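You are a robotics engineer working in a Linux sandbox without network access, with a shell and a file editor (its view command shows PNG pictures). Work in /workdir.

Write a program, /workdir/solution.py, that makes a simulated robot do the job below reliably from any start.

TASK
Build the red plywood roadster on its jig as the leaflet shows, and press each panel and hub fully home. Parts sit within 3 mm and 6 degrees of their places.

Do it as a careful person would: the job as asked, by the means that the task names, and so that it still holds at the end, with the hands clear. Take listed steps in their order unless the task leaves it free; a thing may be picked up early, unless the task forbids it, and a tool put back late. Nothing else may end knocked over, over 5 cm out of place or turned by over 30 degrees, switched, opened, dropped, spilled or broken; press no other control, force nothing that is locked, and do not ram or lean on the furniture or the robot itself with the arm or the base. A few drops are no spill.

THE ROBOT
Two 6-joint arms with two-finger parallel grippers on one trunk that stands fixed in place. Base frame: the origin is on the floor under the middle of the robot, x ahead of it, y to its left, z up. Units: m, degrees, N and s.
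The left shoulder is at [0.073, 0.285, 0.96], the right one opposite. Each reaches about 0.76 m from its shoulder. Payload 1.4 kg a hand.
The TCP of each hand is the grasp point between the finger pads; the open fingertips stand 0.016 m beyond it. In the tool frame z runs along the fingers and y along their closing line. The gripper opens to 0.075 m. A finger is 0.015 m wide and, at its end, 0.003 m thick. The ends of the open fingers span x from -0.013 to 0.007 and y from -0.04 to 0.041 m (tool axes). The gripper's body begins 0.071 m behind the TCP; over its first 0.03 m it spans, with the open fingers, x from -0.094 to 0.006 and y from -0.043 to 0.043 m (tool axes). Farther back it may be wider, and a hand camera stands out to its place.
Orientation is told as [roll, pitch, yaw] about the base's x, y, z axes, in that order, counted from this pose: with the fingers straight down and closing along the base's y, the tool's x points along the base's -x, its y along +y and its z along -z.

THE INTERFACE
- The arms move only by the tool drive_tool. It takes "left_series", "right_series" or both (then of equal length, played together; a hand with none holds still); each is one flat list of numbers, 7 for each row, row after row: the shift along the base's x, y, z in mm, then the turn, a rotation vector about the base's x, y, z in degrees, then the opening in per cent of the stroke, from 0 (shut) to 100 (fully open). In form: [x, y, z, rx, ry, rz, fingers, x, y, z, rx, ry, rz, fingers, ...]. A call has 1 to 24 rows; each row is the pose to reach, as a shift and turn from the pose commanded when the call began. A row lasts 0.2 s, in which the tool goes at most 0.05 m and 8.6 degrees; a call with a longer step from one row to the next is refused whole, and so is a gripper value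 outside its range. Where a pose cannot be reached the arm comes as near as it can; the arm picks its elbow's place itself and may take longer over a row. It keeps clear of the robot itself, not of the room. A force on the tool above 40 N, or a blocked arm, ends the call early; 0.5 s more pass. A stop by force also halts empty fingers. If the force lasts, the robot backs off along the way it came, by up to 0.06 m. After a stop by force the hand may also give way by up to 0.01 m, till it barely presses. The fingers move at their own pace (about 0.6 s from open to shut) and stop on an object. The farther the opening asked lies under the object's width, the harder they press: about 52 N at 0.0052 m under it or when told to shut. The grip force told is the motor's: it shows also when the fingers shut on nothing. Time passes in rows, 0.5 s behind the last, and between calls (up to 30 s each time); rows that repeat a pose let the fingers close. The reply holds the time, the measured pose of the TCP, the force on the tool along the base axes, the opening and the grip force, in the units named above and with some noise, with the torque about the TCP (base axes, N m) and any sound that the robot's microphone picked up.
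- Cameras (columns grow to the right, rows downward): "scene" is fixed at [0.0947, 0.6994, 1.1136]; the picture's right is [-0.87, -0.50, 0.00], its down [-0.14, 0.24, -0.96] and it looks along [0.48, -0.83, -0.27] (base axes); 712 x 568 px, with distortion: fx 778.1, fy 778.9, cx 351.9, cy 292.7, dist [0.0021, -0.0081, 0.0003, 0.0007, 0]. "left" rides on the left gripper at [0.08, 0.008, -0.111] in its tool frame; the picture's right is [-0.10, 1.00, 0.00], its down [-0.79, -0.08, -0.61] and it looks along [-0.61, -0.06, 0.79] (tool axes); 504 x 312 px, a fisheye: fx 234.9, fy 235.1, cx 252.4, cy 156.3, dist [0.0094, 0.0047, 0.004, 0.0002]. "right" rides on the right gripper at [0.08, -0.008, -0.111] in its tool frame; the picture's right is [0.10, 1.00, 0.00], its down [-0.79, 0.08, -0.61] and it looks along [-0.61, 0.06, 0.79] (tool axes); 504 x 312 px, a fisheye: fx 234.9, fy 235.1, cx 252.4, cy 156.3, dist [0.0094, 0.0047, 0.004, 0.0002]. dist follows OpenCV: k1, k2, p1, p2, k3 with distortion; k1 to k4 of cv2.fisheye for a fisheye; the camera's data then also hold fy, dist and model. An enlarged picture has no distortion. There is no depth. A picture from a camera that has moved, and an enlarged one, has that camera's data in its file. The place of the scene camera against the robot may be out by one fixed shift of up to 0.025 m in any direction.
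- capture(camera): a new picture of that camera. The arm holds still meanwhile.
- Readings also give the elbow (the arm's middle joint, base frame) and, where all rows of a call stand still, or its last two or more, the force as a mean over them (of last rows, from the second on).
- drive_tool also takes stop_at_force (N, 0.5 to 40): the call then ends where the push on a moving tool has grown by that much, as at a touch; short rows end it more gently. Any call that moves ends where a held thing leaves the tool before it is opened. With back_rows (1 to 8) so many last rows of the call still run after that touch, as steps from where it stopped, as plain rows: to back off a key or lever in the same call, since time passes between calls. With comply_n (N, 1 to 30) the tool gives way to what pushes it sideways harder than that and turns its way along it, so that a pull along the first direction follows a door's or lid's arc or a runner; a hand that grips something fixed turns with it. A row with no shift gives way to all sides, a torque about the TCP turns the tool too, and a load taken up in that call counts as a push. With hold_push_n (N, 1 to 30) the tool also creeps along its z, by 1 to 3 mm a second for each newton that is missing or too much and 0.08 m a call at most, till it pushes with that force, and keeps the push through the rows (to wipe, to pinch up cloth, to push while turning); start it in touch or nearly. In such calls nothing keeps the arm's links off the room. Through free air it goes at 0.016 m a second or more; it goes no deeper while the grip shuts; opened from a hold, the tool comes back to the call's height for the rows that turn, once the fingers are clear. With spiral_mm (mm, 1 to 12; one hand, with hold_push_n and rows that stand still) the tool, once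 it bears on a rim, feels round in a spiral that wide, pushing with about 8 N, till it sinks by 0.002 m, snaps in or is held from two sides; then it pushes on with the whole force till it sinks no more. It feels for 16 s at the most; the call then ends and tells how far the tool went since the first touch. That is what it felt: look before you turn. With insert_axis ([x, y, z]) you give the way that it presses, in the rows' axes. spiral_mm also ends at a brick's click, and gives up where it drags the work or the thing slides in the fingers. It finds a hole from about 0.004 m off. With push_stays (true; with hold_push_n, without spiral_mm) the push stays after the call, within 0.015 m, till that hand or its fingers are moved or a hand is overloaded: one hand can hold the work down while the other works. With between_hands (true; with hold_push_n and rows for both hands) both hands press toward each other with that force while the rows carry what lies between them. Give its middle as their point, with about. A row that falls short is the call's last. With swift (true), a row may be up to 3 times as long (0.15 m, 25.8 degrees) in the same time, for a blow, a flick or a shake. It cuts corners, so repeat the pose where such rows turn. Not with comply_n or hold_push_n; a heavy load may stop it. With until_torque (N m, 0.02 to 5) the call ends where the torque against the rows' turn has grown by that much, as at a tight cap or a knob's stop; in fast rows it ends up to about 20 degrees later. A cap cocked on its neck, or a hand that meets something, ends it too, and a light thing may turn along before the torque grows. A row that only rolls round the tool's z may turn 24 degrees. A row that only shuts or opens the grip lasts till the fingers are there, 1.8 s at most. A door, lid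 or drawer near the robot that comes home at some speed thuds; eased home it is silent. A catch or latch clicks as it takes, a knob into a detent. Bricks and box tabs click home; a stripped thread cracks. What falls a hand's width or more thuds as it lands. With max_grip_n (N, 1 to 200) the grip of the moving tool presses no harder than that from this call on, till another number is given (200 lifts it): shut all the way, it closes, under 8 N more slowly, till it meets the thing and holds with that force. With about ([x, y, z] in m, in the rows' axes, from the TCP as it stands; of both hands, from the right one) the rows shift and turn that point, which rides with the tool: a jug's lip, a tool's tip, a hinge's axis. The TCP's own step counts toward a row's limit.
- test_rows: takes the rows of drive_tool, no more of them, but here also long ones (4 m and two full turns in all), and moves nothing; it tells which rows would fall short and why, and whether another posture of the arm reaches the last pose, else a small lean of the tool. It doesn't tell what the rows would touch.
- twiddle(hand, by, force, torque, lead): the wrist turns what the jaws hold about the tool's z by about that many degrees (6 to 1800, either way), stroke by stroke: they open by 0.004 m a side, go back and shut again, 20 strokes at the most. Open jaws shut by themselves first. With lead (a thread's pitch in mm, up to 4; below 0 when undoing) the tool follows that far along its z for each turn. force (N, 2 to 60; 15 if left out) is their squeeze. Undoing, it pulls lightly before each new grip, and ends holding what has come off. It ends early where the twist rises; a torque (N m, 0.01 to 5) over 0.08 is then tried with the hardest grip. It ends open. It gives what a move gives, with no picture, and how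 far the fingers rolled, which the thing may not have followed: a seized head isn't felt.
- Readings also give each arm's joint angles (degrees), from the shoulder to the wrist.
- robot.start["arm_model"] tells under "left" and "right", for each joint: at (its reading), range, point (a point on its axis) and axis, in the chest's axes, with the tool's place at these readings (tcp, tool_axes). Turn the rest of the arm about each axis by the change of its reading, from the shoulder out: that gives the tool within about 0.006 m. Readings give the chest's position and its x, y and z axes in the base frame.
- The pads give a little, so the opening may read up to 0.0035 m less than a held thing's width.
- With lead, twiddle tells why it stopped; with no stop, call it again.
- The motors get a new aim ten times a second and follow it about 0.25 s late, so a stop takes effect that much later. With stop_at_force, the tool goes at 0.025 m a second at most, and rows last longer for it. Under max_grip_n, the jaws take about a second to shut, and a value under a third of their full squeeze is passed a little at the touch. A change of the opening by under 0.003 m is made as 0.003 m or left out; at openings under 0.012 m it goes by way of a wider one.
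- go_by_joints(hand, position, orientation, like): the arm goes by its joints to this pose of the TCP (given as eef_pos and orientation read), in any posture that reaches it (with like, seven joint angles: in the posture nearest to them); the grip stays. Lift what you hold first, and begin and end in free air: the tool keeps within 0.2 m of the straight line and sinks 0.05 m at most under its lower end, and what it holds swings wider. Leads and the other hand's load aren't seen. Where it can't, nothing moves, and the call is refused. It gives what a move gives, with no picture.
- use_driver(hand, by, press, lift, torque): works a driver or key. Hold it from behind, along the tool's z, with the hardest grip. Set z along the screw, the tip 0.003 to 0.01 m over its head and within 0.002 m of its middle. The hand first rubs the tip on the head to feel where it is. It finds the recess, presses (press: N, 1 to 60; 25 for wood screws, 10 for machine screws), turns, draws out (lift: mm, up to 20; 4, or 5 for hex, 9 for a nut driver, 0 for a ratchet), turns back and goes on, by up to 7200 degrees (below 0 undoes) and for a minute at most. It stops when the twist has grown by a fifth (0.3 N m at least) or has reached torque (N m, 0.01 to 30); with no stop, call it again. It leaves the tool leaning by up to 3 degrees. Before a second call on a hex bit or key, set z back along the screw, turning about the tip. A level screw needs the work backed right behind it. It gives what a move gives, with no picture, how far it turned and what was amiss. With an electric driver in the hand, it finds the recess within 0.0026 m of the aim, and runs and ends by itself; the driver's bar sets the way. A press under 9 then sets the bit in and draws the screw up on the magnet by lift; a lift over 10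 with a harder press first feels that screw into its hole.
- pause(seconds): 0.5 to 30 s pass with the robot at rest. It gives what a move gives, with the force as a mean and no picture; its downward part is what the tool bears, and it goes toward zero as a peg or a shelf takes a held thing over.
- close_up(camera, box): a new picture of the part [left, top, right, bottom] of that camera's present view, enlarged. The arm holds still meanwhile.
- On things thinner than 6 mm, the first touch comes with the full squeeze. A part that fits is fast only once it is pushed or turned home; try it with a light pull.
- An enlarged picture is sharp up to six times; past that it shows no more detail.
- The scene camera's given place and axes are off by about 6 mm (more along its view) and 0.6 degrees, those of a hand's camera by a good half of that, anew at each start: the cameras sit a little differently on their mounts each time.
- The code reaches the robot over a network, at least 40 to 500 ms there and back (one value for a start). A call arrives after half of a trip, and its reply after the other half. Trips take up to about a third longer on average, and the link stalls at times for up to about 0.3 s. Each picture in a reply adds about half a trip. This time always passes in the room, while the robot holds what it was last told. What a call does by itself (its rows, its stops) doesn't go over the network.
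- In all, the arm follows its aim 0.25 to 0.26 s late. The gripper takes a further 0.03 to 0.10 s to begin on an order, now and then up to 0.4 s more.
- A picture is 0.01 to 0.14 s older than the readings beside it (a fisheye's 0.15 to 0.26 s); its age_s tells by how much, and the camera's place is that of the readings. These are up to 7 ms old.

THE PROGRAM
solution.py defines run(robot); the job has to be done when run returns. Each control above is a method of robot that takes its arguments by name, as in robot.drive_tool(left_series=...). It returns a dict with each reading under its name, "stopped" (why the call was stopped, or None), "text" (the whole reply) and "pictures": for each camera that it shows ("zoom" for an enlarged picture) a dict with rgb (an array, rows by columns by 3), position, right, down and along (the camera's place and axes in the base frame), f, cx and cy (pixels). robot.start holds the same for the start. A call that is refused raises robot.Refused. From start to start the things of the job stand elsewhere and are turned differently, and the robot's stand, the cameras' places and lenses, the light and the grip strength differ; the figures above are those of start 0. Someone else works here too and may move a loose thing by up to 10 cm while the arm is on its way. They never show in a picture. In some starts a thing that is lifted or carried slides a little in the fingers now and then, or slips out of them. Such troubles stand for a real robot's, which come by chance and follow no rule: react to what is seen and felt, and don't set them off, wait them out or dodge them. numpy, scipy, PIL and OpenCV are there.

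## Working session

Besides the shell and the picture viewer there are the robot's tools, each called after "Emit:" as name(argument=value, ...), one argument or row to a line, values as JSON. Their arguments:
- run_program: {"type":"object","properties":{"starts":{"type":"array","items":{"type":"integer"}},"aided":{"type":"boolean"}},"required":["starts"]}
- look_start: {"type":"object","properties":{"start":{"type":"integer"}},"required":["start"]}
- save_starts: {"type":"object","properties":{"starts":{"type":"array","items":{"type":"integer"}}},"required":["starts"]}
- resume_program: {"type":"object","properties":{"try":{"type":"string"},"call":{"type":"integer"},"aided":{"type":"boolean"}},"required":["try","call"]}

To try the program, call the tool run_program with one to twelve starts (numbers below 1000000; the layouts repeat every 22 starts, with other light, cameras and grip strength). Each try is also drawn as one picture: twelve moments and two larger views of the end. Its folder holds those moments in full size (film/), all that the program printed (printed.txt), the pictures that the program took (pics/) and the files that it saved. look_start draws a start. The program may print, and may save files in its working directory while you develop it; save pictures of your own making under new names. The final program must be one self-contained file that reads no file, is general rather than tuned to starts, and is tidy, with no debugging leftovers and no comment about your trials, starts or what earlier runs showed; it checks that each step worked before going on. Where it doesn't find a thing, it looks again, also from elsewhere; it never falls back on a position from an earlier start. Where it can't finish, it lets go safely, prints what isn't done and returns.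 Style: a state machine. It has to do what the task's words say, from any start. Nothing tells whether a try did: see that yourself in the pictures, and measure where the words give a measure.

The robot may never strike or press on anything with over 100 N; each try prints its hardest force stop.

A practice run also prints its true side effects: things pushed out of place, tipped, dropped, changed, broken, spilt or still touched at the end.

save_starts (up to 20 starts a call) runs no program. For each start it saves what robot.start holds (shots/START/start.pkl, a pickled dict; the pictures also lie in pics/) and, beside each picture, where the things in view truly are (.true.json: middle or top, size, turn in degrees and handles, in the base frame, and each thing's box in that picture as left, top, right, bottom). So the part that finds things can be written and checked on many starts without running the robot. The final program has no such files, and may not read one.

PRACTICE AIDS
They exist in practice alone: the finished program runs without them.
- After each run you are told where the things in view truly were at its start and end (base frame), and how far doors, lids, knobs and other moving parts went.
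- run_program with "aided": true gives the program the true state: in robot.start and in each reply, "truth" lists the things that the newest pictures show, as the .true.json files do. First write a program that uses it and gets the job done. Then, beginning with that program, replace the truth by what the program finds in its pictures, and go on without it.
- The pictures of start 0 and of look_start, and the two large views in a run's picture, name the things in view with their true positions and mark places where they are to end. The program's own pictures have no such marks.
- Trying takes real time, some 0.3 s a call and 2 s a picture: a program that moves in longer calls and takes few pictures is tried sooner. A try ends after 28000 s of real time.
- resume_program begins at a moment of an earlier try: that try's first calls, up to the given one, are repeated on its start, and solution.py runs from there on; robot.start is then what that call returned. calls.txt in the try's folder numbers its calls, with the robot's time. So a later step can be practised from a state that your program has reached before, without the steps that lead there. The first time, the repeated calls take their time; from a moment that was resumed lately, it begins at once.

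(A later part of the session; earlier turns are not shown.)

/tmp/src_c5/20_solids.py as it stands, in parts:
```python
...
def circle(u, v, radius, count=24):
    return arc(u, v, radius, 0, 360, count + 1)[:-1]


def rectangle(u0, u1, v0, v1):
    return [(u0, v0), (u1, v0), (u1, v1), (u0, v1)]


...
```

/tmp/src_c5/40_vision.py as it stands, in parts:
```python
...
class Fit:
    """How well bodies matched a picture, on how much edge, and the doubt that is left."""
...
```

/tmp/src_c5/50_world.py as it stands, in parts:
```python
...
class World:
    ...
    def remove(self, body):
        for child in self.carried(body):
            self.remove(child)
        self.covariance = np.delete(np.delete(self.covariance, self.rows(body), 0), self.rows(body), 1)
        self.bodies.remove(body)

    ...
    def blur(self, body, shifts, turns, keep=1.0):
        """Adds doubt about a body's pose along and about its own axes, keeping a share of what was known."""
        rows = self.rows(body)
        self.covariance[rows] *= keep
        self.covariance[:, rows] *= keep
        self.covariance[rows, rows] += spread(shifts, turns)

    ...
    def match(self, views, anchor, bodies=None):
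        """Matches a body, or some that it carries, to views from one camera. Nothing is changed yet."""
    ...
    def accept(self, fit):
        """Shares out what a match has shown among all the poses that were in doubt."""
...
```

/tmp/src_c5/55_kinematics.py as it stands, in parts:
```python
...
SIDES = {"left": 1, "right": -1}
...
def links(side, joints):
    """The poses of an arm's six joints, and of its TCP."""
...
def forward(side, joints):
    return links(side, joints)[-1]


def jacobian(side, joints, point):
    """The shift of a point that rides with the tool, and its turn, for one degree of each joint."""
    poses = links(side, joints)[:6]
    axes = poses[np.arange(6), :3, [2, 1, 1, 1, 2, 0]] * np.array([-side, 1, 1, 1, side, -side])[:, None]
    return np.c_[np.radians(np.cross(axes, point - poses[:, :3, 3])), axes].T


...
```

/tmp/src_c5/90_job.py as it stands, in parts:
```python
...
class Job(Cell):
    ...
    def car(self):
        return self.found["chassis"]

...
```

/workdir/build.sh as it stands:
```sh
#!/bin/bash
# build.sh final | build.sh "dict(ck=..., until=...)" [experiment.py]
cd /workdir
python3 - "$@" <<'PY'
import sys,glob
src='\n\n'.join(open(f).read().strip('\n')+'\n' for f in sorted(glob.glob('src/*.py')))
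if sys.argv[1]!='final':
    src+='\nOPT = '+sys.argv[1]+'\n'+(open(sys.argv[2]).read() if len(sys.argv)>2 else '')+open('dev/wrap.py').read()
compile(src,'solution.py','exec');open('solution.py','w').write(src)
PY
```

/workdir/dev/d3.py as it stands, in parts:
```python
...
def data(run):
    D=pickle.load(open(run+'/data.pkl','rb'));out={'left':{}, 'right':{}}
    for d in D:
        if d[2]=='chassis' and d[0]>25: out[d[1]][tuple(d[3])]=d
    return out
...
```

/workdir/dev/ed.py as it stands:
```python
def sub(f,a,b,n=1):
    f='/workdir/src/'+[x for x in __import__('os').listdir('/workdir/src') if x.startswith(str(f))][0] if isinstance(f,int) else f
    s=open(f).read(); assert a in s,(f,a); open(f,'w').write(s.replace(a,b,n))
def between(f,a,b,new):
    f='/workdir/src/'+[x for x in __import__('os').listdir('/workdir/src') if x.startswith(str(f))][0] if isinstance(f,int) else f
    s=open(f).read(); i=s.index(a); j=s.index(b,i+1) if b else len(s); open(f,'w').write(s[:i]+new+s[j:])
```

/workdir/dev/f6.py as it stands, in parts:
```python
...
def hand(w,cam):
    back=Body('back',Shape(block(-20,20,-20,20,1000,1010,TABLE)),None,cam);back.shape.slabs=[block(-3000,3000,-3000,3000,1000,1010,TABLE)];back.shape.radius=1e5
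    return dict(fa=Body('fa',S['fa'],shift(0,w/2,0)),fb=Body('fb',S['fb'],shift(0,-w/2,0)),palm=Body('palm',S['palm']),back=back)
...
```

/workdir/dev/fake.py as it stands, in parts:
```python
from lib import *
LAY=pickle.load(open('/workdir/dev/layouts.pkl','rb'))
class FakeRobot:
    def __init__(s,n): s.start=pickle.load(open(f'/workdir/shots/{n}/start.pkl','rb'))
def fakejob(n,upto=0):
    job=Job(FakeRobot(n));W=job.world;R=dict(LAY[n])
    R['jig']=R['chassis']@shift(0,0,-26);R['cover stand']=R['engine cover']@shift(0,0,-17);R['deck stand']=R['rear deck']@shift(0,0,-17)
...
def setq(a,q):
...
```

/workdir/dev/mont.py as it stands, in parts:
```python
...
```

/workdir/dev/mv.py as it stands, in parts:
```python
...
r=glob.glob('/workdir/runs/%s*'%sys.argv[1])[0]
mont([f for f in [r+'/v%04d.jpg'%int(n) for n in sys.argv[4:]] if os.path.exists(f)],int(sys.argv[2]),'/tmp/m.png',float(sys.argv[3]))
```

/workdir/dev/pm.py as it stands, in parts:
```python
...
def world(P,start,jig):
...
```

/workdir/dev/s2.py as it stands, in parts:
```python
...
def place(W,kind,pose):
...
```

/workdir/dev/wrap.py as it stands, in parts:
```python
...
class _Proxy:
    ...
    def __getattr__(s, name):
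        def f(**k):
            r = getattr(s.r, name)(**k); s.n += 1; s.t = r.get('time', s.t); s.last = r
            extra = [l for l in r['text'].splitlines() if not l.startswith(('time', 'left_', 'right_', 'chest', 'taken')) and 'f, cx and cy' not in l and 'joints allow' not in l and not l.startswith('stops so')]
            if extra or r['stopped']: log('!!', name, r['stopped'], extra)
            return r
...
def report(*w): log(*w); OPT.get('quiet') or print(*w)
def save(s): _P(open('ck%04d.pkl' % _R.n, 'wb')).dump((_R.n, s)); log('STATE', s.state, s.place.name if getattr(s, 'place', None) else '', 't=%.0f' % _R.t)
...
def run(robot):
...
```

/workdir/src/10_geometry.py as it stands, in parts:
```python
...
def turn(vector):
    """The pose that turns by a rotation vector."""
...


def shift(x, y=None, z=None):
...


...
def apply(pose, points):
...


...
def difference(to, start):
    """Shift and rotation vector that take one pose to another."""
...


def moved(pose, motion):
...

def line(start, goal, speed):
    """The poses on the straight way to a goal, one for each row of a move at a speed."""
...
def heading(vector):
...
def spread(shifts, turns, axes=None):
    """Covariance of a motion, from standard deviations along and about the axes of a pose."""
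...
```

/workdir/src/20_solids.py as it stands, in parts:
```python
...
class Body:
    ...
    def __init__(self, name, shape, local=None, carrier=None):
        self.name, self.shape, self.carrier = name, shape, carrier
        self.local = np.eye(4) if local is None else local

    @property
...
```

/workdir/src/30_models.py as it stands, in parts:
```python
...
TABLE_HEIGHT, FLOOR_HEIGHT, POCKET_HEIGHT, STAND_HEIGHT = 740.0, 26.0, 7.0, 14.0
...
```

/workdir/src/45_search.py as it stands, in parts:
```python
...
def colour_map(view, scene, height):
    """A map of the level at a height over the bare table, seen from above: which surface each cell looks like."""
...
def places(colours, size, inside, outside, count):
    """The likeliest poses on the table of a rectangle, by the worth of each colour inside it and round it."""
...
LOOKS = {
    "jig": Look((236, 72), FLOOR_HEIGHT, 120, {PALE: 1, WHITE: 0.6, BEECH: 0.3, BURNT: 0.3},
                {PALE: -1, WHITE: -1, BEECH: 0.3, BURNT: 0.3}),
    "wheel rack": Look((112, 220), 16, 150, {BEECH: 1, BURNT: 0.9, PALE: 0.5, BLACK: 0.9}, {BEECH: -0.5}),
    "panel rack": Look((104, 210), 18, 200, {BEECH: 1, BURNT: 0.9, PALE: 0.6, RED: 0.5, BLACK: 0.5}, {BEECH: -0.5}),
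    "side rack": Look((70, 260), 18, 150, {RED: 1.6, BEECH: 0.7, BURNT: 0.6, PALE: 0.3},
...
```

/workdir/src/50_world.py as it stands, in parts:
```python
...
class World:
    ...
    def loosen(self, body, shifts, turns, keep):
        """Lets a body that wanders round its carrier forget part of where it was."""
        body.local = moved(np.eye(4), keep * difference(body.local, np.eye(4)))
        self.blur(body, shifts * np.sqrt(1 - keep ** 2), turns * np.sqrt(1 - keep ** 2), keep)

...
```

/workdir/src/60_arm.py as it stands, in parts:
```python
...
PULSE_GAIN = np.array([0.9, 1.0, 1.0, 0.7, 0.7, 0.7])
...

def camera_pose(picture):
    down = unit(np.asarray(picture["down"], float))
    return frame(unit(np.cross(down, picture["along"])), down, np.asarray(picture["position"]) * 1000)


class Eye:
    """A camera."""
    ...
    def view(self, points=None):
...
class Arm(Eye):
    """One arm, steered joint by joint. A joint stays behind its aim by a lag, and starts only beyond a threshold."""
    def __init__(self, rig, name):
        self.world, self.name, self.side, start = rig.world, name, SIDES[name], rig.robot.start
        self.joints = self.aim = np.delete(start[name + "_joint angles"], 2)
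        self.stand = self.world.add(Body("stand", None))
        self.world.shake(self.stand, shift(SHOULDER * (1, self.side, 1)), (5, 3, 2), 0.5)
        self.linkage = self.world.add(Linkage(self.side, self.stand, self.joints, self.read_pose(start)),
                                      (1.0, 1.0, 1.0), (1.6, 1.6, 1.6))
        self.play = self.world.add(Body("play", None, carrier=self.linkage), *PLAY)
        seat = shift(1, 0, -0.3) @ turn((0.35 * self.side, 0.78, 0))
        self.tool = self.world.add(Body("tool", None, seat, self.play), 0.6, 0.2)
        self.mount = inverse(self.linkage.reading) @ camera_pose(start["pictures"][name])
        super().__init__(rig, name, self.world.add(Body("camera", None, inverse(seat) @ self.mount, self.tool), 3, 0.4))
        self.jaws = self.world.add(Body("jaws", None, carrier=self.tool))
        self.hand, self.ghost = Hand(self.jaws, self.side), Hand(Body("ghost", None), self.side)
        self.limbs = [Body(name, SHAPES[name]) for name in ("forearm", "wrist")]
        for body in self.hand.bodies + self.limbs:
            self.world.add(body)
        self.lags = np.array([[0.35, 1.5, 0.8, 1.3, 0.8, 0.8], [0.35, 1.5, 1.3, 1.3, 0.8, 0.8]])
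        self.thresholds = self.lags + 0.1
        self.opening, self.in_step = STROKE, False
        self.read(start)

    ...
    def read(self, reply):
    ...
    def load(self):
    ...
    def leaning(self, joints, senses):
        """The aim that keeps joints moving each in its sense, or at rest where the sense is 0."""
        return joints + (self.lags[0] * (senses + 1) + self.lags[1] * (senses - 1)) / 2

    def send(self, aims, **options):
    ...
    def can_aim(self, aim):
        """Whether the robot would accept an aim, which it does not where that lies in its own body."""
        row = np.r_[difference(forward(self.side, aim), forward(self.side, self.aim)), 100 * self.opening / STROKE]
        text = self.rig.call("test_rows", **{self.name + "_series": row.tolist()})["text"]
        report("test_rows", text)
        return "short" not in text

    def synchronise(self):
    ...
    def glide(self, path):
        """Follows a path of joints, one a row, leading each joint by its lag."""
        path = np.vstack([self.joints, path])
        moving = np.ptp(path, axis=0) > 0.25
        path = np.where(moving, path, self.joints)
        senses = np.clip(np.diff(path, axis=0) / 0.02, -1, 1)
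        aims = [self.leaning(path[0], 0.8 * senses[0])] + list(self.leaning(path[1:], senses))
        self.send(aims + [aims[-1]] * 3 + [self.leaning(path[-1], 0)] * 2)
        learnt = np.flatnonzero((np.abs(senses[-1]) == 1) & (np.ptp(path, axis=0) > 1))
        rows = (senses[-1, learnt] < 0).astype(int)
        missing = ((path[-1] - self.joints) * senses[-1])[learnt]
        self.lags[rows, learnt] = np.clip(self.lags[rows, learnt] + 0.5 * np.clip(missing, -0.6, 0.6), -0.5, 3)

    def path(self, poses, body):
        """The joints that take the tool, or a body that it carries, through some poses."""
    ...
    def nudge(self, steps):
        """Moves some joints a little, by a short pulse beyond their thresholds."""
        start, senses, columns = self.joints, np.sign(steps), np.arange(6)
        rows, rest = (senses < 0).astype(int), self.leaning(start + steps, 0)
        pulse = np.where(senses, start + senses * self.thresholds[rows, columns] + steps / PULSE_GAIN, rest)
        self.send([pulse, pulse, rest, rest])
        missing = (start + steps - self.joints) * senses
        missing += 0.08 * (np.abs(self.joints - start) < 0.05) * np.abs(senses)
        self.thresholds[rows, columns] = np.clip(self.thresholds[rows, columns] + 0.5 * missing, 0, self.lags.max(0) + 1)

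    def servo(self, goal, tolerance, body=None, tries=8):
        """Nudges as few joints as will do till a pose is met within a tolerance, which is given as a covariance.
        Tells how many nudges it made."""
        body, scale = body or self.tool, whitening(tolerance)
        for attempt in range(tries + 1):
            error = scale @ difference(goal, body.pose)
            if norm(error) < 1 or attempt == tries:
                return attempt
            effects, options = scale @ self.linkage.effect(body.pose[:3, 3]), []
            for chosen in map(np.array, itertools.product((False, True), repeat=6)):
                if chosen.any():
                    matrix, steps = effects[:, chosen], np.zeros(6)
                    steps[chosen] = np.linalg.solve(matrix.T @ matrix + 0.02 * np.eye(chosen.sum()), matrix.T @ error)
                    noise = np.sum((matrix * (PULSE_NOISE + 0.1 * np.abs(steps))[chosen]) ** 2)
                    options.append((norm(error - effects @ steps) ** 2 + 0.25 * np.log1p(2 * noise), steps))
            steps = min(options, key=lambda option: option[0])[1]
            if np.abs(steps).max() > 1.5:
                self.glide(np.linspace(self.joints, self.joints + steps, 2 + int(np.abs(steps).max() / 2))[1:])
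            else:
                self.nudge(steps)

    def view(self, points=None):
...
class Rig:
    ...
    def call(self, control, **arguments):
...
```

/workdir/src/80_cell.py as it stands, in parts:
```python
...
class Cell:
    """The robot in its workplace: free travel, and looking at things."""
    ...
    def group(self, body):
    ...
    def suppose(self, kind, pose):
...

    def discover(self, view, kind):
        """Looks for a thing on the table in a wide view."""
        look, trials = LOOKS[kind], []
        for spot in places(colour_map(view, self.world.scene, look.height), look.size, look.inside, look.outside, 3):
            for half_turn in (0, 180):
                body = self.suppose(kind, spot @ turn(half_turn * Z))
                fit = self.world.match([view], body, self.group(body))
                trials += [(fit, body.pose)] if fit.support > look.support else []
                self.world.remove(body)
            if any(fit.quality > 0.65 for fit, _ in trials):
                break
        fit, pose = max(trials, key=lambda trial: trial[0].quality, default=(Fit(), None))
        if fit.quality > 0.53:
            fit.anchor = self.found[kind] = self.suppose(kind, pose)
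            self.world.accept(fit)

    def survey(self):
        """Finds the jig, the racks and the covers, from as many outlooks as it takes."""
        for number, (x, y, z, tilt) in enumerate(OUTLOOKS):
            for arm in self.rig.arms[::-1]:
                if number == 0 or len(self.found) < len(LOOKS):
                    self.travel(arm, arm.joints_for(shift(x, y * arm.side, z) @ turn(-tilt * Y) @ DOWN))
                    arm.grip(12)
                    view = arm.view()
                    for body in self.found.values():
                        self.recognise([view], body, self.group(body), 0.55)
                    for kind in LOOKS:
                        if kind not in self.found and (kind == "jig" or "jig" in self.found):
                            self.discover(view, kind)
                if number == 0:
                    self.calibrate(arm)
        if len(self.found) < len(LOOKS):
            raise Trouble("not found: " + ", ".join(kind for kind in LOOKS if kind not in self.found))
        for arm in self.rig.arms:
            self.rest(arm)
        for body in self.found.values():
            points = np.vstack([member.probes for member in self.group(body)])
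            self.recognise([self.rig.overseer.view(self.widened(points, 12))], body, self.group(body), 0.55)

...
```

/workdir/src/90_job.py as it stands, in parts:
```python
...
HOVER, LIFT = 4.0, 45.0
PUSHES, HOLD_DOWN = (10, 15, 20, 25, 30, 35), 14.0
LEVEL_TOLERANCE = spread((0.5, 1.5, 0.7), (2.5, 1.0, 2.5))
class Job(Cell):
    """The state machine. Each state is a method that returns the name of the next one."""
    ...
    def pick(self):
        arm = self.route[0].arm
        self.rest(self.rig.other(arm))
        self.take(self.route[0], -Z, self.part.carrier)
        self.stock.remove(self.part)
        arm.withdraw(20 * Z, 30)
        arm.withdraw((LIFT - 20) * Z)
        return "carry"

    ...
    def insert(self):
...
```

```bash
cd /workdir && cat > dev/r3.py <<'E'
from lib import *
import sys
D=pickle.load(open(sys.argv[1]+'/data.pkl','rb'));a,b=int(sys.argv[2]),int(sys.argv[3])
for d in D:
    if d[2]=='send' and a<=d[0]<=b:
        n,name,_,q0,aims,q1,F=d;s=SIDES[name]
        print(n,name[0],len(aims),'aim',(aims[0]-q0).round(1),'end',(aims[-1]-q0).round(1),'got',(q1-q0).round(2),'tcp',difference(forward(s,q1),forward(s,q0))[:3].round(1))
print(q1)
E
cd dev; python3 r3.py ../runs/027_start5 33 48; grep -h -E 'see (engine cover|rear deck) ' ../runs/023_start11/log.txt | cut -c1-50 | head -24 | paste - - - | column -t; grep -h servo ../runs/027*/log.txt | cut -c1-110
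```

```text
33 l 9 aim [ 0.   1.   0.6 -1.1 -0.7 -0.1] end [ 0.   2.3  0.3 -2.6 -0.7 -0.1] got [-0.1  1.7  0.8 -3.  -0.4  0. ] tcp [  4.   -1.1 -17. ]
34 l 4 aim [ 0.8  2.  -0.1  1.7 -1.2 -0.1] end [ 0.3  0.6 -0.1  0.2 -0.2 -0.1] got [ 0.2  0.   0.1  0.4 -0.1  0. ] tcp [-2.7 -1.6 -0.6]
35 l 11 aim [ 0.   1.3  0.6 -0.9 -0.  -0.1] end [ 0.   2.2  1.2 -3.  -0.  -0.1] got [-0.1  2.   1.2 -3.3  0.   0. ] tcp [  1.9   0.5 -21.7]
38 l 4 aim [ 0.   0.2  1.2  0.1 -1.7 -0.1] end [ 0.   0.2  0.2  0.1 -0.5 -0.1] got [ 0.1 -0.1  0.2 -0.1 -0.5  0.1] tcp [-1.1 -2.2  0.4]
39 l 4 aim [ 0.   2.1 -0.1  1.7  1.3 -1.1] end [ 0.   0.4 -0.1  0.3  0.3 -0.2] got [-0.1  0.1 -0.2  0.4  0.4 -0.1] tcp [-0.2  2.2 -0.4]
40 l 4 aim [ 0.   2.1 -0.1  0.1 -1.2 -1. ] end [ 0.   0.4 -0.1  0.1 -0.2 -0.2] got [-0.1  0.4  0.1  0.  -0.2 -0.3] tcp [-1.4  0.8 -3.9]
41 l 4 aim [ 0.6 -1.9 -0.1  0.1 -0.   1.3] end [ 0.1 -0.1 -0.1  0.1 -0.   0.2] got [0.1 0.  0.  0.  0.  0.4] tcp [-0.6 -0.9  0. ]
42 l 4 aim [ 0.  -2.1 -0.1  0.1 -1.1 -1. ] end [ 0.  -0.1 -0.1  0.1 -0.1 -0.2] got [ 0.   0.1 -0.4  0.1 -0.1  0. ] tcp [ 1.3 -0.6  1. ]
43 l 4 aim [ 0.  -2.2 -0.1  1.6 -1.  -1.2] end [ 0.  -0.  -0.1  0.3 -0.1 -0.3] got [ 0.  -0.1  0.2  0.8  0.  -0.2] tcp [-3.8  0.9 -0.4]
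44 l 4 aim [ 0.   0.2 -1.7 -2.  -1.1 -1.1] end [ 0.   0.2 -0.5 -0.3 -0.1 -0.2] got [ 0.   0.1 -0.3 -0.8 -0.1 -0.1] tcp [ 4.5 -1.3  1. ]
45 l 4 aim [ 0.  -2.2 -0.1  1.6 -1.1 -0.1] end [ 0.   0.  -0.1  0.5 -0.1 -0.1] got [0.  0.  0.1 1.2 0.  0. ] tcp [-5.4  1.2 -1. ]
46 l 4 aim [ 0.   0.  -0.2 -0.7 -0.1 -0.1] end [ 0.   0.  -0.2 -0.7 -0.1 -0.1] got [ 0.   0.   0.  -0.3  0.   0. ] tcp [ 1.2 -0.3  0.1]
47 l 11 aim [ 0.  -0.9 -0.9  0.9 -0.  -0.1] end [ 0.  -1.3 -1.9  3.3 -0.  -0.1] got [ 0.  -0.1 -1.6  2.8  0.   0. ] tcp [-2.9  0.6  7.2]
48 l 10 aim [ 0.  -1.2 -0.9  1.1 -0.  -0.1] end [ 0.  -1.6 -2.8  4.4 -0.  -0.1] got [-0.1 -1.1 -1.9  4.3  0.   0. ] tcp [-4.7  2.  17. ]
[ 12.7  60.9  53.5  56.8  62.1 -59.7]
[36 73s]   servo l [-0.1  1.1 -2.1  0.2  0.1  0.2] -> [-0.1  1.1 -2.1  0.2  0.1  0.2] n 0
[42 84s]   servo l [ 1.2 -0.4 -1.7 -0.1 -0.3 -0. ] -> [-1.   0.  -0.2 -0.2  0.2  0. ] n 3
[60 122s]   servo l [-1.6 -0.6 -4.4  0.   0.3 -0.1] -> [ 0.7 -0.5  2.4 -0.  -0.4 -0. ] n 5
[64 130s]   servo l [ 0.4  0.1  2.5  0.  -0.5 -0.1] -> [-0.   0.   2.3 -0.  -0.3  0.1] n 2
[34 59s]   servo l [-2.1  1.9 -1.8  0.1  0.7  0.5] -> [ 2.  -0.2  1.5  0.1 -0.1  0.1] n 4
[41 68s]   servo l [ 1.7  1.8  0.1 -0.3 -0.4  0.1] -> [-0.9 -0.1 -0.5  0.1  0.1  0.1] n 4
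[59 110s]   servo l [ 4.6  1.2  1.4  0.  -2.2  0.7] -> [ 0.5 -0.7  1.1 -0.4 -0.4 -0.1] n 5
[65 119s]   servo l [ 0.8 -1.9  2.5 -0.8 -0.7 -0.3] -> [-0.1  0.1 -1.3  0.3  0.   0. ] n 4
[34 66s]   servo l [ 3.   0.8  3.9 -0.  -0.8  0.2] -> [-0.6  0.5  2.7 -0.3  0.1  0.1] n 1
[41 74s]   servo l [-3.5  1.1 -5.  -0.   0.3 -0. ] -> [-0.2  0.6  0.3 -0.3  0.1  0. ] n 4
[58 112s]   servo l [-0.8  2.8 -5.5  0.4  0.3  0.1] -> [-0.5  0.4  0.5 -0.3  0.1 -0. ] n 4
[60 117s]   servo l [-0.7  0.   0.9 -0.4 -0.1 -0.1] -> [-0.7  0.   0.9 -0.4 -0.1 -0.1] n 0
[32 75s]   servo l [-2.2  0.5 -4.  -0.1  0.5  0.3] -> [ 0.1  0.8 -0.5 -0.  -0.2  0.1] n 1
[36 81s]   servo l [-1.3 -0.2 -1.1  0.1  0.5 -0. ] -> [-0.1  0.3 -0.3  0.1  0.3 -0.1] n 1
[49 119s]   servo l [-0.  -0.7 -0.6  0.3 -0.1 -0.2] -> [-0.  -0.7 -0.6  0.3 -0.1 -0.2] n 0
[34 44s]   servo l [-3.2 -2.9 -4.  -0.   0.8 -0.5] -> [-0.4 -1.6 -3.2 -0.1  0.3 -0.3] n 1
[45 53s]   servo l [-2.2 -1.  -1.3  0.   0.6 -0.3] -> [ 4.1 -0.7  1.6  0.1 -1.1  0.1] n 8
[60 83s]   servo l [ 1.  -2.5  0.3 -0.  -0.4 -0. ] -> [ 0.   0.5 -0.8  0.5 -0.2  0.1] n 2
[63 86s]   servo l [ 1.3  0.9 -0.9  0.4 -0.3  0.3] -> [-0.1 -0.6  1.5  0.1 -0.3 -0.1] n 1bash: column: command not found
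```

```bash
cd /workdir && cat > dev/r4.py <<'E'
from lib import *
import matplotlib; matplotlib.use('Agg'); import matplotlib.pyplot as plt
def grav(s,q):
    L=links(s,q);pts=[(1.2,(L[1,:3,3]+L[2,:3,3])/2),(1.0,(L[2,:3,3]+L[3,:3,3])/2),(.45,L[3,:3,3]),(.4,L[4,:3,3]),(.7,apply(L[6],(-44,0,-100)))]
    t=np.zeros(6)
    for k,(m,p) in enumerate(pts):
        J=np.degrees(jacobian(s,q,p))[2]*-9.81*m/1000; J[[2,3,3,4,6][k]:]=0; t+=J
    return t
R=[]
for f in sorted(glob.glob('/workdir/runs/0[12]*/data.pkl')):
    if int(f.split('/')[-2][:3]) not in (14,15,23,27,28,29): continue
    for d in pickle.load(open(f,'rb')):
        if d[2]!='send': continue
        n,name,_,q0,aims,q1,F=d
        if len(aims)<8 or not np.allclose(aims[-1],aims[-2]) or not np.allclose(aims[-3],aims[-6]) or np.allclose(aims[-2],aims[-3]): continue
        g=grav(SIDES[name],q1)
        for j in range(6):
            v=aims[-6][j]-aims[-7][j]
            if abs(v)>.02 and abs(q1[j]-q0[j])>1.2 and v*(q1[j]-q0[j])>0: R.append((int(f.split('start')[1].split('/')[0]),SIDES[name],j,np.sign(v),g[j],aims[-3][j]-q1[j],abs(v),q1[j]))
R=np.array(R);np.save('/tmp/R.npy',R);print(len(R))
fig,ax=plt.subplots(2,3,figsize=(15,8))
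for j in range(6):
    r=R[R[:,2]==j];a=ax.flat[j];a.scatter(r[:,4] if j else r[:,7],r[:,5],c=r[:,0]*2+r[:,1],s=8,cmap='tab20');a.set_title('J%d'%(j+1));a.grid()
plt.tight_layout();plt.savefig('/tmp/m.png',dpi=70)
E
cd dev; python3 r4.py
```

```text
Traceback (most recent call last):
  File "/workdir/dev/r4.py", line 2, in <module>
    import matplotlib; matplotlib.use('Agg'); import matplotlib.pyplot as plt
    ^^^^^^^^^^^^^^^^^
ModuleNotFoundError: No module named 'matplotlib'
```

```bash
cd /workdir && cat > dev/plot.py <<'E'
import numpy as np, cv2
def panel(x,y,c=None,title='',w=420,h=300):
    x,y=np.asarray(x,float),np.asarray(y,float);im=np.full((h,w,3),255,np.uint8)
    lo=np.array([x.min(),np.percentile(y,.3)]);hi=np.array([x.max(),np.percentile(y,99.7)]);pad=(hi-lo)*.05+1e-6;lo-=pad;hi+=pad
    P=lambda a,b:(int(30+(a-lo[0])/(hi[0]-lo[0])*(w-35)),int(h-18-(b-lo[1])/(hi[1]-lo[1])*(h-22)))
    for k in (0,1):
        st=10**np.floor(np.log10(hi[k]-lo[k]));st/=5 if (hi[k]-lo[k])/st<2 else 2 if (hi[k]-lo[k])/st<4 else 1
        for t in np.arange(np.ceil(lo[k]/st),hi[k]/st)*st:
            a,b=(P(t,lo[1]),P(t,hi[1])) if k==0 else (P(lo[0],t),P(hi[0],t));cv2.line(im,a,b,(220,220,220));cv2.putText(im,'%g'%round(t,3),(a[0]-8,h-4) if k==0 else (0,a[1]+4),0,.35,(0,0,0))
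    cols=np.random.default_rng(3).integers(0,220,(99,3))
    for i,(a,b) in enumerate(zip(x,y)): cv2.circle(im,P(a,b),2,cols[int(c[i]) if c is not None else 0].tolist(),-1)
    cv2.putText(im,title,(40,14),0,.5,(0,0,200));return im
def show(ps,cols=3):
    ps=ps+[ps[0]*0]*(-len(ps)%cols);cv2.imwrite('/tmp/m.png',np.vstack([np.hstack(ps[i:i+cols]) for i in range(0,len(ps),cols)]))
E
cd dev; python3 - <<'E'
s=open('r4.py').read()
s=s.replace("import matplotlib; matplotlib.use('Agg'); import matplotlib.pyplot as plt","from plot import *")
s=s[:s.index('fig,ax')]+"show([panel(r[:,4] if j else r[:,7],r[:,5],r[:,0]*2+(r[:,1]>0),'J%d'%(j+1)) for j in range(6) for r in [R[R[:,2]==j]]])\n"
open('r4.py','w').write(s)
E
python3 r4.py
```

```text
948
```

View /tmp/m.png

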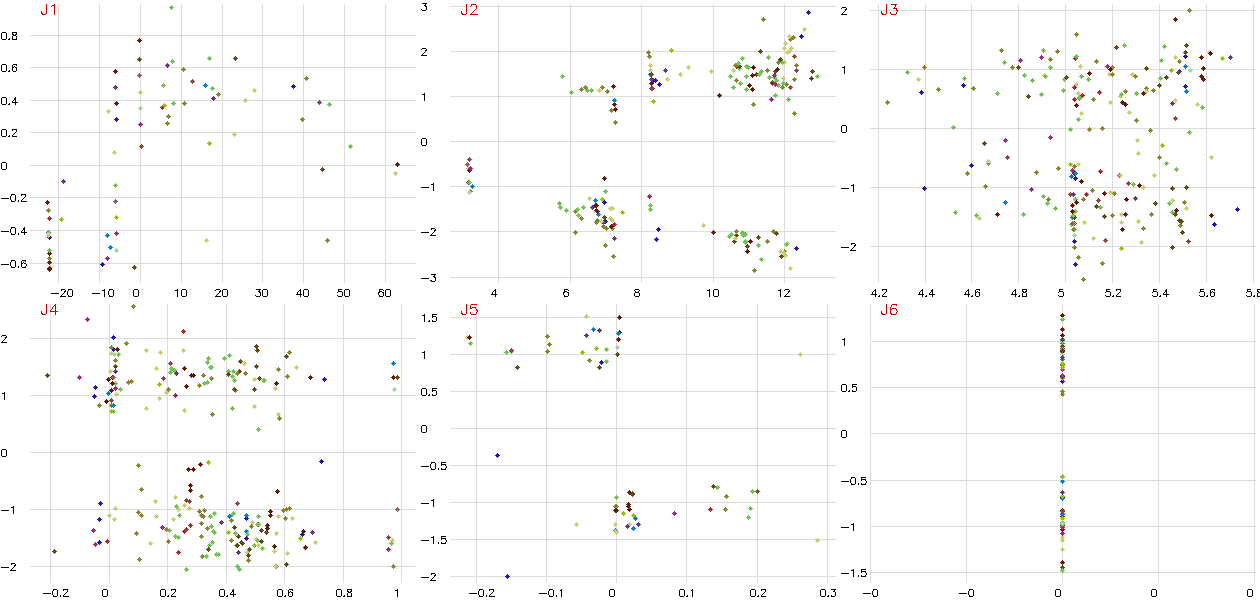

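```bash
cd /workdir && cat > /tmp/e.py <<'E'
import sys; sys.path.insert(0,'/workdir/dev')
from ed import *
sub(50,'''self.blur(body, shifts * np.sqrt(1 - keep ** 2), turns * np.sqrt(1 - keep ** 2), keep)''','''self.blur(body, *(np.sqrt(1 - keep ** 2) * np.asarray(size) for size in (shifts, turns)), keep)''')
sub(60,'''        self.lags = np.array([[0.35, 1.5, 0.8, 1.3, 0.8, 0.8], [0.35, 1.5, 1.3, 1.3, 0.8, 0.8]])
''','''        self.lags = np.array([[0.4, 1.5, 0.8, 1.3, 1.0, 0.85], [0.4, 2.2, 1.25, 1.3, 1.0, 0.85]])
''')
sub(60,'''        return joints + (self.lags[0] * (senses + 1) + self.lags[1] * (senses - 1)) / 2
''','''        return joints + burden(joints) * (self.lags[0] * (senses + 1) + self.lags[1] * (senses - 1)) / 2
''')
sub(60,'''def camera_pose(picture):''','''def burden(joints):
    """A factor on each joint's friction: the shoulder's grows as the arm leans out."""
    return 1 + np.eye(6)[1] * (0.63 * np.sin(np.radians(np.maximum(joints, -20))) - 0.45)


def camera_pose(picture):''')
sub(60,'''        self.lags[rows, learnt] = np.clip(self.lags[rows, learnt] + 0.5 * np.clip(missing, -0.6, 0.6), -0.5, 3)
''','''        self.lags[rows, learnt] = np.clip(self.lags[rows, learnt] + 0.3 * np.clip(missing, -0.6, 0.6), 0, 3.2)
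''')
between(60,'''        pulse = np.where(senses, start''','''    def servo''','''        thresholds = self.thresholds[rows, columns]
        pulse = np.where(senses, start + senses * burden(start) * thresholds + steps / PULSE_GAIN, rest)
        self.send([pulse, pulse, rest, rest])
        missing = (start + steps - self.joints) * senses
        missing += 0.08 * (np.abs(self.joints - start) < 0.05) * np.abs(senses)
        self.thresholds[rows, columns] = np.clip(thresholds + 0.5 * missing, 0, self.lags.max(0) + 1)

''')
sub(60,'''        text = self.rig.call("test_rows", **{self.name + "_series": row.tolist()})["text"]
        report("test_rows", text)
        return "short" not in text
''','''        return "every row is in reach" in self.rig.call("test_rows", **{self.name + "_series": row.tolist()})["text"]
''')
between(80,'    def discover(','    def survey','''    def compare(self, view, kind, pose):
        """The better match to a view of a thing at a pose or turned half round, and the pose that this gives."""
        trials = []
        for half_turn in (0, 180):
            body = self.suppose(kind, pose @ turn(half_turn * Z))
            fit = self.world.match([view], body, self.group(body))
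            trials.append((fit, view.camera.pose @ fit.seen))
            self.world.remove(body)
        fit, seen = max(trials, key=lambda trial: trial[0].quality * min(trial[0].support, 30))
        return fit, shift(*seen[:2, 3], TABLE_HEIGHT) @ turn(heading(seen[:, 0]) * Z)

    def discover(self, arm, view, kind):
        """Looks for a thing on the table in a wide view, and makes sure of it in an enlarged one."""
        look = LOOKS[kind]
        for spot in places(colour_map(view, self.world.scene, look.height), look.size, look.inside, look.outside, 3):
            fit, pose = self.compare(view, kind, spot)
            if fit.quality > 0.5 and fit.support > 0.7 * look.support:
                corners = [(u, v, 20) for u, v in np.array(rectangle(-0.6, 0.6, -0.6, 0.6)) * look.size]
                fit, pose = self.compare(arm.view(apply(pose, corners)), kind, pose)
                report("  discover", kind, round(fit.quality, 2), round(fit.support), pose[:2, 3])
                if fit.quality > 0.55 and fit.support > 2 * look.support:
                    fit.anchor = self.found[kind] = self.suppose(kind, pose)
                    self.world.accept(fit)
                    return

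''')
sub(80,'self.discover(view, kind)','self.discover(arm, view, kind)')
sub(90,'PUSHES, HOLD_DOWN = (10, 15, 20, 25, 30, 35), 14.0','PUSHES, HOLD_DOWN = (10, 15, 20, 26, 32, 39, 47), 14.0')
sub(90,'''        self.take(self.route[0], -Z, self.part.carrier)
        self.stock.remove(self.part)
''','''        holder = self.part.carrier
        self.take(self.route[0], -Z, holder)
        self.stock.remove(self.part)
        self.world.blur(holder, (5, 5, 0), (0, 0, 2))
''')
sub('/workdir/dev/wrap.py',"if extra or r['stopped']:","if (extra or r['stopped']) and extra != ['every row is in reach']:")
E
python3 /tmp/e.py && cat > dev/sim.py <<'E'
# kinematic dry run of the whole job (no physics, no vision)
from fake import *
import lib, traceback
G=lib.__dict__
V=int(os.environ.get('V',0))
def rep(*w):
    s=' '.join(map(str,w))
    if V or (w[0]=='  travel' and (w[2]>4 or w[3]<1.5)) or (w[0]=='==' and (w[2]>9 or len(w[3])>2)): print('   ',JOB.place.name if JOB.place else '',JOB.state,'|',s[:110])
G['report']=rep
def glide(s,path): setq(s,np.array(path[-1]))
def send(s,aims,**k): setq(s,np.array(aims[-1]))
def grip(s,o):
    s.opening=o;s.width=o if o>0 or not hasattr(JOB,'_w') else JOB._w-.6;s.hand.spread(s.width)
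Arm.glide=glide;Arm.send=send;Arm.grip=grip;Arm.nudge=lambda s,st:setq(s,s.joints+st);Arm.relax=lambda s:None
Arm.bearing=lambda s,poses,force,body=None,tolerance=None:list(s.path(poses,body))
def can(s,a): s.rig.snapped=True;return True
Arm.can_aim=can;Arm.view=Eye.view=lambda s,p=None:None
def rec(s,*a,**k): f=Fit(1,100);f.good=True;return f
Cell.recognise=rec
_take=Job.take
def take(s,hold,*a,**k): s._w=hold.grasp.width;_take(s,hold,*a,**k);del s._w
Job.take=take
for n in map(int,sys.argv[1:]):
    JOB=job=fakejob(n);job.state='choose';t=time.time();print('layout',n,job.car.pose[:2,3].round(),flush=True)
    try: job.run()
    except Exception: print(job.place.name,job.state,traceback.format_exc().splitlines()[-3:])
    print('    %.0fs'%(time.time()-t),flush=True)
E
cd dev; (timeout 550 python3 sim.py 0 1 2 3 > /tmp/a.txt &  timeout 550 python3 sim.py 4 5 8 11 > /tmp/b.txt; wait); cat /tmp/a.txt /tmp/b.txt
```

```text
layout 0 [508. -51.]
    33s
layout 1 [508. 100.]
    left side choose | == left side 9.9 ['left', 'left']
    right side choose | == right side 21.7 ['left', 'right', 'right']
front left hub press_hub ['  File "/workdir/src/90_job.py", line 316, in press_hub', '    raise Trouble(f"the {self.place.name} is out of reach")', 'lib.Trouble: the front left hub is out of reach']
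    33s
layout 2 [558. 100.]
    left side choose | == left side 20.2 ['left', 'right', 'right']
    left side hand_over |   travel right 128.9 0.0
    left side hand_over |   travel left 13.4 5.1
    right side choose | == right side 18.7 ['left', 'right', 'right']
rear deck choose ['    report("==", self.place.name, round(cost, 1), [hold.arm.name for hold in self.route])', '                                                                             ^^^^^^^^^^', "TypeError: 'NoneType' object is not iterable"]
    9s
layout 3 [ 458. -101.]
rear left hub press_hub ['  File "/workdir/src/90_job.py", line 316, in press_hub', '    raise Trouble(f"the {self.place.name} is out of reach")', 'lib.Trouble: the rear left hub is out of reach']
    22s
layout 4 [509.  98.]
    front wall offer |   travel left 5.5 21.5
front right hub press_hub ['  File "/workdir/src/90_job.py", line 300, in hold_down', '    raise Trouble("there is no room to hold the car down")', 'lib.Trouble: there is no room to hold the car down']
    33s
layout 5 [508. -99.]
rear left hub press_hub ['  File "/workdir/src/90_job.py", line 316, in press_hub', '    raise Trouble(f"the {self.place.name} is out of reach")', 'lib.Trouble: the rear left hub is out of reach']
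    23s
layout 8 [ 508. -100.]
rear left hub choose ['    report("==", self.place.name, round(cost, 1), [hold.arm.name for hold in self.route])', '                                                                             ^^^^^^^^^^', "TypeError: 'NoneType' object is not iterable"]
    23s
layout 11 [458. -50.]
    right side choose | == right side 9.6 ['left', 'left']
    rear wall offer |   travel left 5.8 21.2
rear right hub press_hub ['  File "/workdir/src/90_job.py", line 316, in press_hub', '    raise Trouble(f"the {self.place.name} is out of reach")', 'lib.Trouble: the rear right hub is out of reach']
    28s
```

```bash
cd /workdir && cat > /tmp/e.py <<'E'
import sys; sys.path.insert(0,'/workdir/dev')
from ed import *
sub(20,'''        self.local = np.eye(4) if local is None else local
''','''        self.local = self.usual = np.eye(4) if local is None else local
''')
sub(50,'''        """Lets a body that wanders round its carrier forget part of where it was."""
        body.local = moved(np.eye(4), keep * difference(body.local, np.eye(4)))
''','''        """Lets a body that wanders round its usual pose forget part of where it was."""
        body.local = moved(body.usual, keep * difference(body.local, body.usual))
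''')
E
python3 /tmp/e.py; ./build.sh "dict(quiet=1)"; cd dev; (timeout 570 python3 sim.py 0 1 2 3 4 5 6 7 8 9 > /tmp/a.txt &  timeout 570 python3 sim.py 10 11 12 13 14 15 16 17 18 19 > /tmp/b.txt; wait); cat /tmp/a.txt /tmp/b.txt | cut -c1-200 | grep -v '^    [0-9]*s$'
```

```text
layout 0 [508. -51.]
layout 1 [508. 100.]
    left side choose | == left side 9.9 ['left', 'left']
    right side choose | == right side 21.5 ['left', 'right', 'right']
layout 2 [558. 100.]
    left side choose | == left side 20.2 ['left', 'right', 'right']
    left side hand_over |   travel right 128.9 0.0
    left side hand_over |   travel left 13.4 5.1
    right side choose | == right side 19.1 ['left', 'right', 'right']
rear deck choose ['    report("==", self.place.name, round(cost, 1), [hold.arm.name for hold in self.route])', '                                                                             ^^^^^^^^^^'
layout 3 [ 458. -101.]
layout 4 [509.  98.]
    front wall offer |   travel left 5.8 21.2
layout 5 [508. -99.]
layout 6 [558.  -1.]
    left side choose | == left side 17.9 ['left', 'right', 'right']
    right side choose | == right side 20.3 ['left', 'right', 'right']
    rear deck choose | == rear deck 9.9 ['right', 'right']
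layout 7 [558.   0.]
    left side choose | == left side 21.8 ['left', 'right', 'right']
    right side choose | == right side 23.1 ['left', 'right', 'left', 'left']
    rear left wheel choose | == rear left wheel 10.4 ['left', 'left']
layout 8 [ 508. -100.]
layout 9 [509.  99.]
    left side choose | == left side 20.6 ['left', 'right', 'right']
    right side choose | == right side 21.8 ['left', 'right', 'right']
    rear deck choose | == rear deck 10.8 ['right', 'right']
    engine cover choose | == engine cover 10.4 ['left', 'left']
layout 10 [507.  -0.]
    right side choose | == right side 14.5 ['left', 'right', 'right']
    rear wall offer |   travel left 5.5 21.5
    front wall offer |   travel left 4.1 22.9
layout 11 [458. -50.]
layout 12 [508.   1.]
    right side choose | == right side 13.8 ['right', 'right']
tailboard choose ['    report("==", self.place.name, round(cost, 1), [hold.arm.name for hold in self.route])', '                                                                             ^^^^^^^^^^'
layout 13 [508. 100.]
    left side choose | == left side 20.7 ['left', 'right', 'right']
    right side choose | == right side 21.8 ['left', 'right', 'right']
rear deck choose ['    report("==", self.place.name, round(cost, 1), [hold.arm.name for hold in self.route])', '                                                                             ^^^^^^^^^^'
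layout 14 [508.  48.]
    right side choose | == right side 20.7 ['left', 'right', 'right']
    right side hand_over |   travel right 7.8 14.8
layout 15 [508. 100.]
    left side choose | == left side 9.8 ['left', 'left']
    right side choose | == right side 20.5 ['left', 'right', 'right']
    rear deck choose | == rear deck 13.0 ['right', 'right']
layout 16 [508. -99.]
    left side choose | == left side 16.8 ['left', 'right', 'right']
    right side choose | == right side 26.2 ['left', 'right', 'left', 'left']
layout 17 [458.  48.]
    front wall offer |   travel left 12.7 14.3
layout 18 [558.  -1.]
    left side choose | == left side 20.2 ['left', 'right', 'right']
    right side choose | == right side 21.4 ['left', 'right', 'right']
layout 19 [ 558. -101.]
    left side choose | == left side 21.9 ['left', 'right', 'right']
    right side choose | == right side 26.9 ['left', 'right', 'left', 'left']
```

Emit:
run_program(
  starts=[11,3,5,8],
)

```text
start 11: the program ran to its end; ended at 96 s after 47 calls; force stops 0; side effects: none; picture: runs/028_start11/film.png
truly, at the start (base frame, m): black road wheel middle [0.355, -0.227, 0.775], turned -91.0 degrees; black road wheel middle [0.353, -0.317, 0.775], turned -91.0 degrees; black road wheel middle [0.397, -0.228, 0.775], turned -91.0 degrees; black road wheel middle [0.395, -0.318, 0.775], turned -91.0 degrees; red body side middle [0.564, 0.218, 0.767], turned -172.0 degrees; red body side middle [0.606, 0.224, 0.767], turned -172.0 degrees; black radiator middle [0.36, 0.242, 0.775], turned -98.0 degrees; red tailboard middle [0.346, 0.143, 0.775], turned -98.0 degrees; pale cross wall middle [0.398, 0.237, 0.775], turned -98.0 degrees; pale cross wall middle [0.384, 0.138, 0.775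], turned -98.0 degrees; big windscreen middle [0.435, 0.181, 0.791], turned -98.0 degrees; striped engine cover middle [0.524, -0.155, 0.757], turned -112.0 degrees; red rear deck middle [0.59, -0.382, 0.757], turned -111.0 degrees; pale hub middle [0.314, -0.181, 0.76], turned 89.0 degrees; pale hub middle [0.313, -0.241, 0.76], turned 89.0 degrees; pale hub middle [0.311, -0.301, 0.76], turned 89.0 degrees
truly, at the end (base frame, m): black road wheel middle [0.355, -0.227, 0.775], turned -91.0 degrees; black road wheel middle [0.353, -0.317, 0.775], turned -91.0 degrees; black road wheel middle [0.397, -0.228, 0.775], turned -91.0 degrees; black road wheel middle [0.395, -0.318, 0.775], turned -91.0 degrees; red body side middle [0.564, 0.218, 0.767], turned -172.0 degrees; red body side middle [0.606, 0.224, 0.767], turned -172.0 degrees; black radiator middle [0.36, 0.242, 0.775], turned -98.0 degrees; red tailboard middle [0.346, 0.143, 0.775], turned -98.0 degrees; pale cross wall middle [0.398, 0.237, 0.775], turned -98.0 degrees; pale cross wall middle [0.384, 0.138, 0.775], turned -98.0 degrees; big windscreen middle [0.435, 0.181, 0.791], turned -98.0 degrees; striped engine cover middle [0.524, -0.155, 0.757], turned -112.0 degrees; red rear deck middle [0.59, -0.382, 0.757], turned -111.0 degrees; pale hub middle [0.314, -0.181, 0.76], turned 89.0 degrees; pale hub middle [0.313, -0.241, 0.76], turned 89.0 degrees; pale hub middle [0.311, -0.301, 0.76], turned 89.0 degrees
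<run_path>.Trouble: not found: wheel rack
calls 47 real 79 sim 95.7

start 3: the program ran to its end; ended at 714 s after 541 calls; force stops 1, the hardest at 40 N; side effects: big screen is still touched; big screen does not stay where it was left; picture: runs/028_start3/film.png
truly, at the start (base frame, m): black road wheel middle [0.39, -0.28, 0.775], turned -100.0 degrees; black road wheel middle [0.375, -0.368, 0.775], turned -100.0 degrees; black road wheel middle [0.432, -0.286, 0.775], turned -100.0 degrees; black road wheel middle [0.417, -0.375, 0.775], turned -100.0 degrees; red body side middle [0.539, 0.185, 0.767], turned -154.0 degrees; red body side middle [0.577, 0.204, 0.767], turned -154.0 degrees; black radiator middle [0.352, 0.206, 0.775], turned -100.0 degrees; red tailboard middle [0.335, 0.108, 0.775], turned -100.0 degrees; pale cross wall middle [0.39, 0.2, 0.775], turned -100.0 degrees; pale cross wall middle [0.372, 0.101, 0.775], turned -100.0 degrees; big windscreen middle [0.425, 0.143, 0.791], turned -100.0 degrees; striped engine cover middle [0.523, -0.329, 0.757], turned -109.0 degrees; red rear deck middle [0.607, -0.444, 0.757], turned -116.0 degrees; pale hub middle [0.356, -0.228, 0.76], turned 80.0 degrees; pale hub middle [0.346, -0.287, 0.76], turned 80.0 degrees; pale hub middle [0.336, -0.347, 0.76], turned 80.0 degrees
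truly, at the end (base frame, m): black road wheel middle [0.39, -0.28, 0.775], turned -100.0 degrees; black road wheel middle [0.375, -0.368, 0.775], turned -100.0 degrees; black road wheel middle [0.432, -0.286, 0.775], turned -100.0 degrees; black road wheel middle [0.417, -0.375, 0.775], turned -100.0 degrees; red body side middle [0.464, -0.068, 0.786], turned -90.0 degrees; red body side middle [0.464, -0.134, 0.786], turned -90.0 degrees; black radiator middle [0.354, -0.101, 0.789], turned -90.0 degrees; red tailboard middle [0.56, -0.101, 0.789], turned -90.0 degrees; pale cross wall middle [0.421, -0.101, 0.789], turned -90.0 degrees; pale cross wall middle [0.503, -0.101, 0.789], turned -90.0 degrees; big windscreen middle [0.451, -0.102, 0.826], turned -91.0 degrees; striped engine cover middle [0.388, -0.101, 0.813], turned -90.0 degrees; red rear deck middle [0.533, -0.101, 0.813], turned -90.0 degrees; pale hub middle [0.356, -0.228, 0.76], turned 80.0 degrees; pale hub middle [0.346, -0.287, 0.76], turned 80.0 degrees; pale hub middle [0.336, -0.347, 0.76], turned 80.0 degrees
<run_path>.Trouble: the left arm stopped: stopped in row 4 (left hand): the held thing left the tool; the commanded pose is now the measured one
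calls 541 real 718 sim 714.2

start 5: the program ran to its end; ended at 868 s after 669 calls; force stops 0; side effects: big screen is still touched; picture: runs/028_start5/film.png
truly, at the start (base frame, m): black road wheel middle [0.428, -0.239, 0.775], turned -95.0 degrees; black road wheel middle [0.419, -0.329, 0.775], turned -95.0 degrees; black road wheel middle [0.47, -0.243, 0.775], turned -95.0 degrees; black road wheel middle [0.461, -0.333, 0.775], turned -95.0 degrees; red body side middle [0.569, 0.106, 0.767], turned -167.0 degrees; red body side middle [0.61, 0.115, 0.767], turned -167.0 degrees; black radiator middle [0.373, 0.203, 0.775], turned -89.0 degrees; red tailboard middle [0.375, 0.103, 0.775], turned -89.0 degrees; pale cross wall middle [0.411, 0.204, 0.775], turned -89.0 degrees; pale cross wall middle [0.413, 0.104, 0.775], turned -89.0 degrees; big windscreen middle [0.457, 0.155, 0.791], turned -89.0 degrees; striped engine cover middle [0.569, -0.245, 0.757], turned -83.0 degrees; red rear deck middle [0.585, -0.448, 0.757], turned -89.0 degrees; pale hub middle [0.39, -0.191, 0.76], turned 85.0 degrees; pale hub middle [0.385, -0.25, 0.76], turned 85.0 degrees; pale hub middle [0.379, -0.31, 0.76], turned 85.0 degrees
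truly, at the end (base frame, m): black road wheel middle [0.428, -0.239, 0.775], turned -95.0 degrees; black road wheel middle [0.419, -0.329, 0.775], turned -95.0 degrees; black road wheel middle [0.47, -0.243, 0.775], turned -95.0 degrees; black road wheel middle [0.461, -0.333, 0.775], turned -95.0 degrees; red body side middle [0.515, -0.067, 0.786], turned -92.0 degrees; red body side middle [0.513, -0.133, 0.786], turned -92.0 degrees; black radiator middle [0.404, -0.097, 0.79], turned -92.0 degrees; red tailboard middle [0.61, -0.104, 0.79], turned -92.0 degrees; pale cross wall middle [0.471, -0.099, 0.79], turned -92.0 degrees; pale cross wall middle [0.553, -0.102, 0.79], turned -92.0 degrees; big windscreen middle [0.497, -0.1, 0.822], turned -92.0 degrees; striped engine cover middle [0.438, -0.098, 0.813], turned -92.0 degrees; red rear deck middle [0.583, -0.103, 0.813], turned -92.0 degrees; pale hub middle [0.39, -0.191, 0.76], turned 85.0 degrees; pale hub middle [0.385, -0.25, 0.76], turned 85.0 degrees; pale hub middle [0.379, -0.31, 0.76], turned 85.0 degrees
<run_path>.Trouble: the windscreen does not go in
calls 669 real 875 sim 868.0

start 8: the program ran to its end; ended at 1474 s after 1084 calls; force stops 1, the hardest at 40 N; side effects: none; picture: runs/028_start8/film.png
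truly, at the start (base frame, m): black road wheel middle [0.426, -0.24, 0.775], turned -97.0 degrees; black road wheel middle [0.415, -0.33, 0.775], turned -97.0 degrees; black road wheel middle [0.468, -0.246, 0.775], turned -97.0 degrees; black road wheel middle [0.456, -0.335, 0.775], turned -97.0 degrees; red body side middle [0.553, 0.095, 0.767], turned -177.0 degrees; red body side middle [0.595, 0.097, 0.767], turned -177.0 degrees; black radiator middle [0.382, 0.244, 0.775], turned -79.0 degrees; red tailboard middle [0.402, 0.146, 0.775], turned -79.0 degrees; pale cross wall middle [0.42, 0.252, 0.775], turned -79.0 degrees; pale cross wall middle [0.439, 0.154, 0.775], turned -79.0 degrees; big windscreen middle [0.473, 0.212, 0.791], turned -79.0 degrees; striped engine cover middle [0.624, -0.276, 0.757], turned -69.0 degrees; red rear deck middle [0.69, -0.395, 0.757], turned -95.0 degrees; pale hub middle [0.39, -0.191, 0.76], turned 83.0 degrees; pale hub middle [0.382, -0.25, 0.76], turned 83.0 degrees; pale hub middle [0.375, -0.31, 0.76], turned 83.0 degrees
truly, at the end (base frame, m): black road wheel middle [0.576, -0.15, 0.773], turned 178.0 degrees; black road wheel middle [0.58, -0.055, 0.773], turned -2.0 degrees; black road wheel middle [0.436, -0.145, 0.773], turned 178.0 degrees; black road wheel middle [0.439, -0.051, 0.773], turned -2.0 degrees; red body side middle [0.516, -0.067, 0.786], turned -92.0 degrees; red body side middle [0.513, -0.133, 0.786], turned -92.0 degrees; black radiator middle [0.405, -0.096, 0.789], turned -92.0 degrees; red tailboard middle [0.611, -0.104, 0.789], turned -92.0 degrees; pale cross wall middle [0.472, -0.099, 0.789], turned -92.0 degrees; pale cross wall middle [0.554, -0.102, 0.789], turned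 -92.0 degrees; big windscreen middle [0.499, -0.1, 0.805], turned -92.0 degrees; striped engine cover middle [0.438, -0.098, 0.813], turned -92.0 degrees; red rear deck middle [0.584, -0.103, 0.813], turned -92.0 degrees; pale hub middle [0.58, -0.047, 0.774], turned 87.0 degrees; pale hub middle [0.382, -0.25, 0.76], turned 83.0 degrees; pale hub middle [0.375, -0.31, 0.76], turned 83.0 degrees
<run_path>.Trouble: the fingers missed the hub
calls 1084 real 1492 sim 1473.5
```

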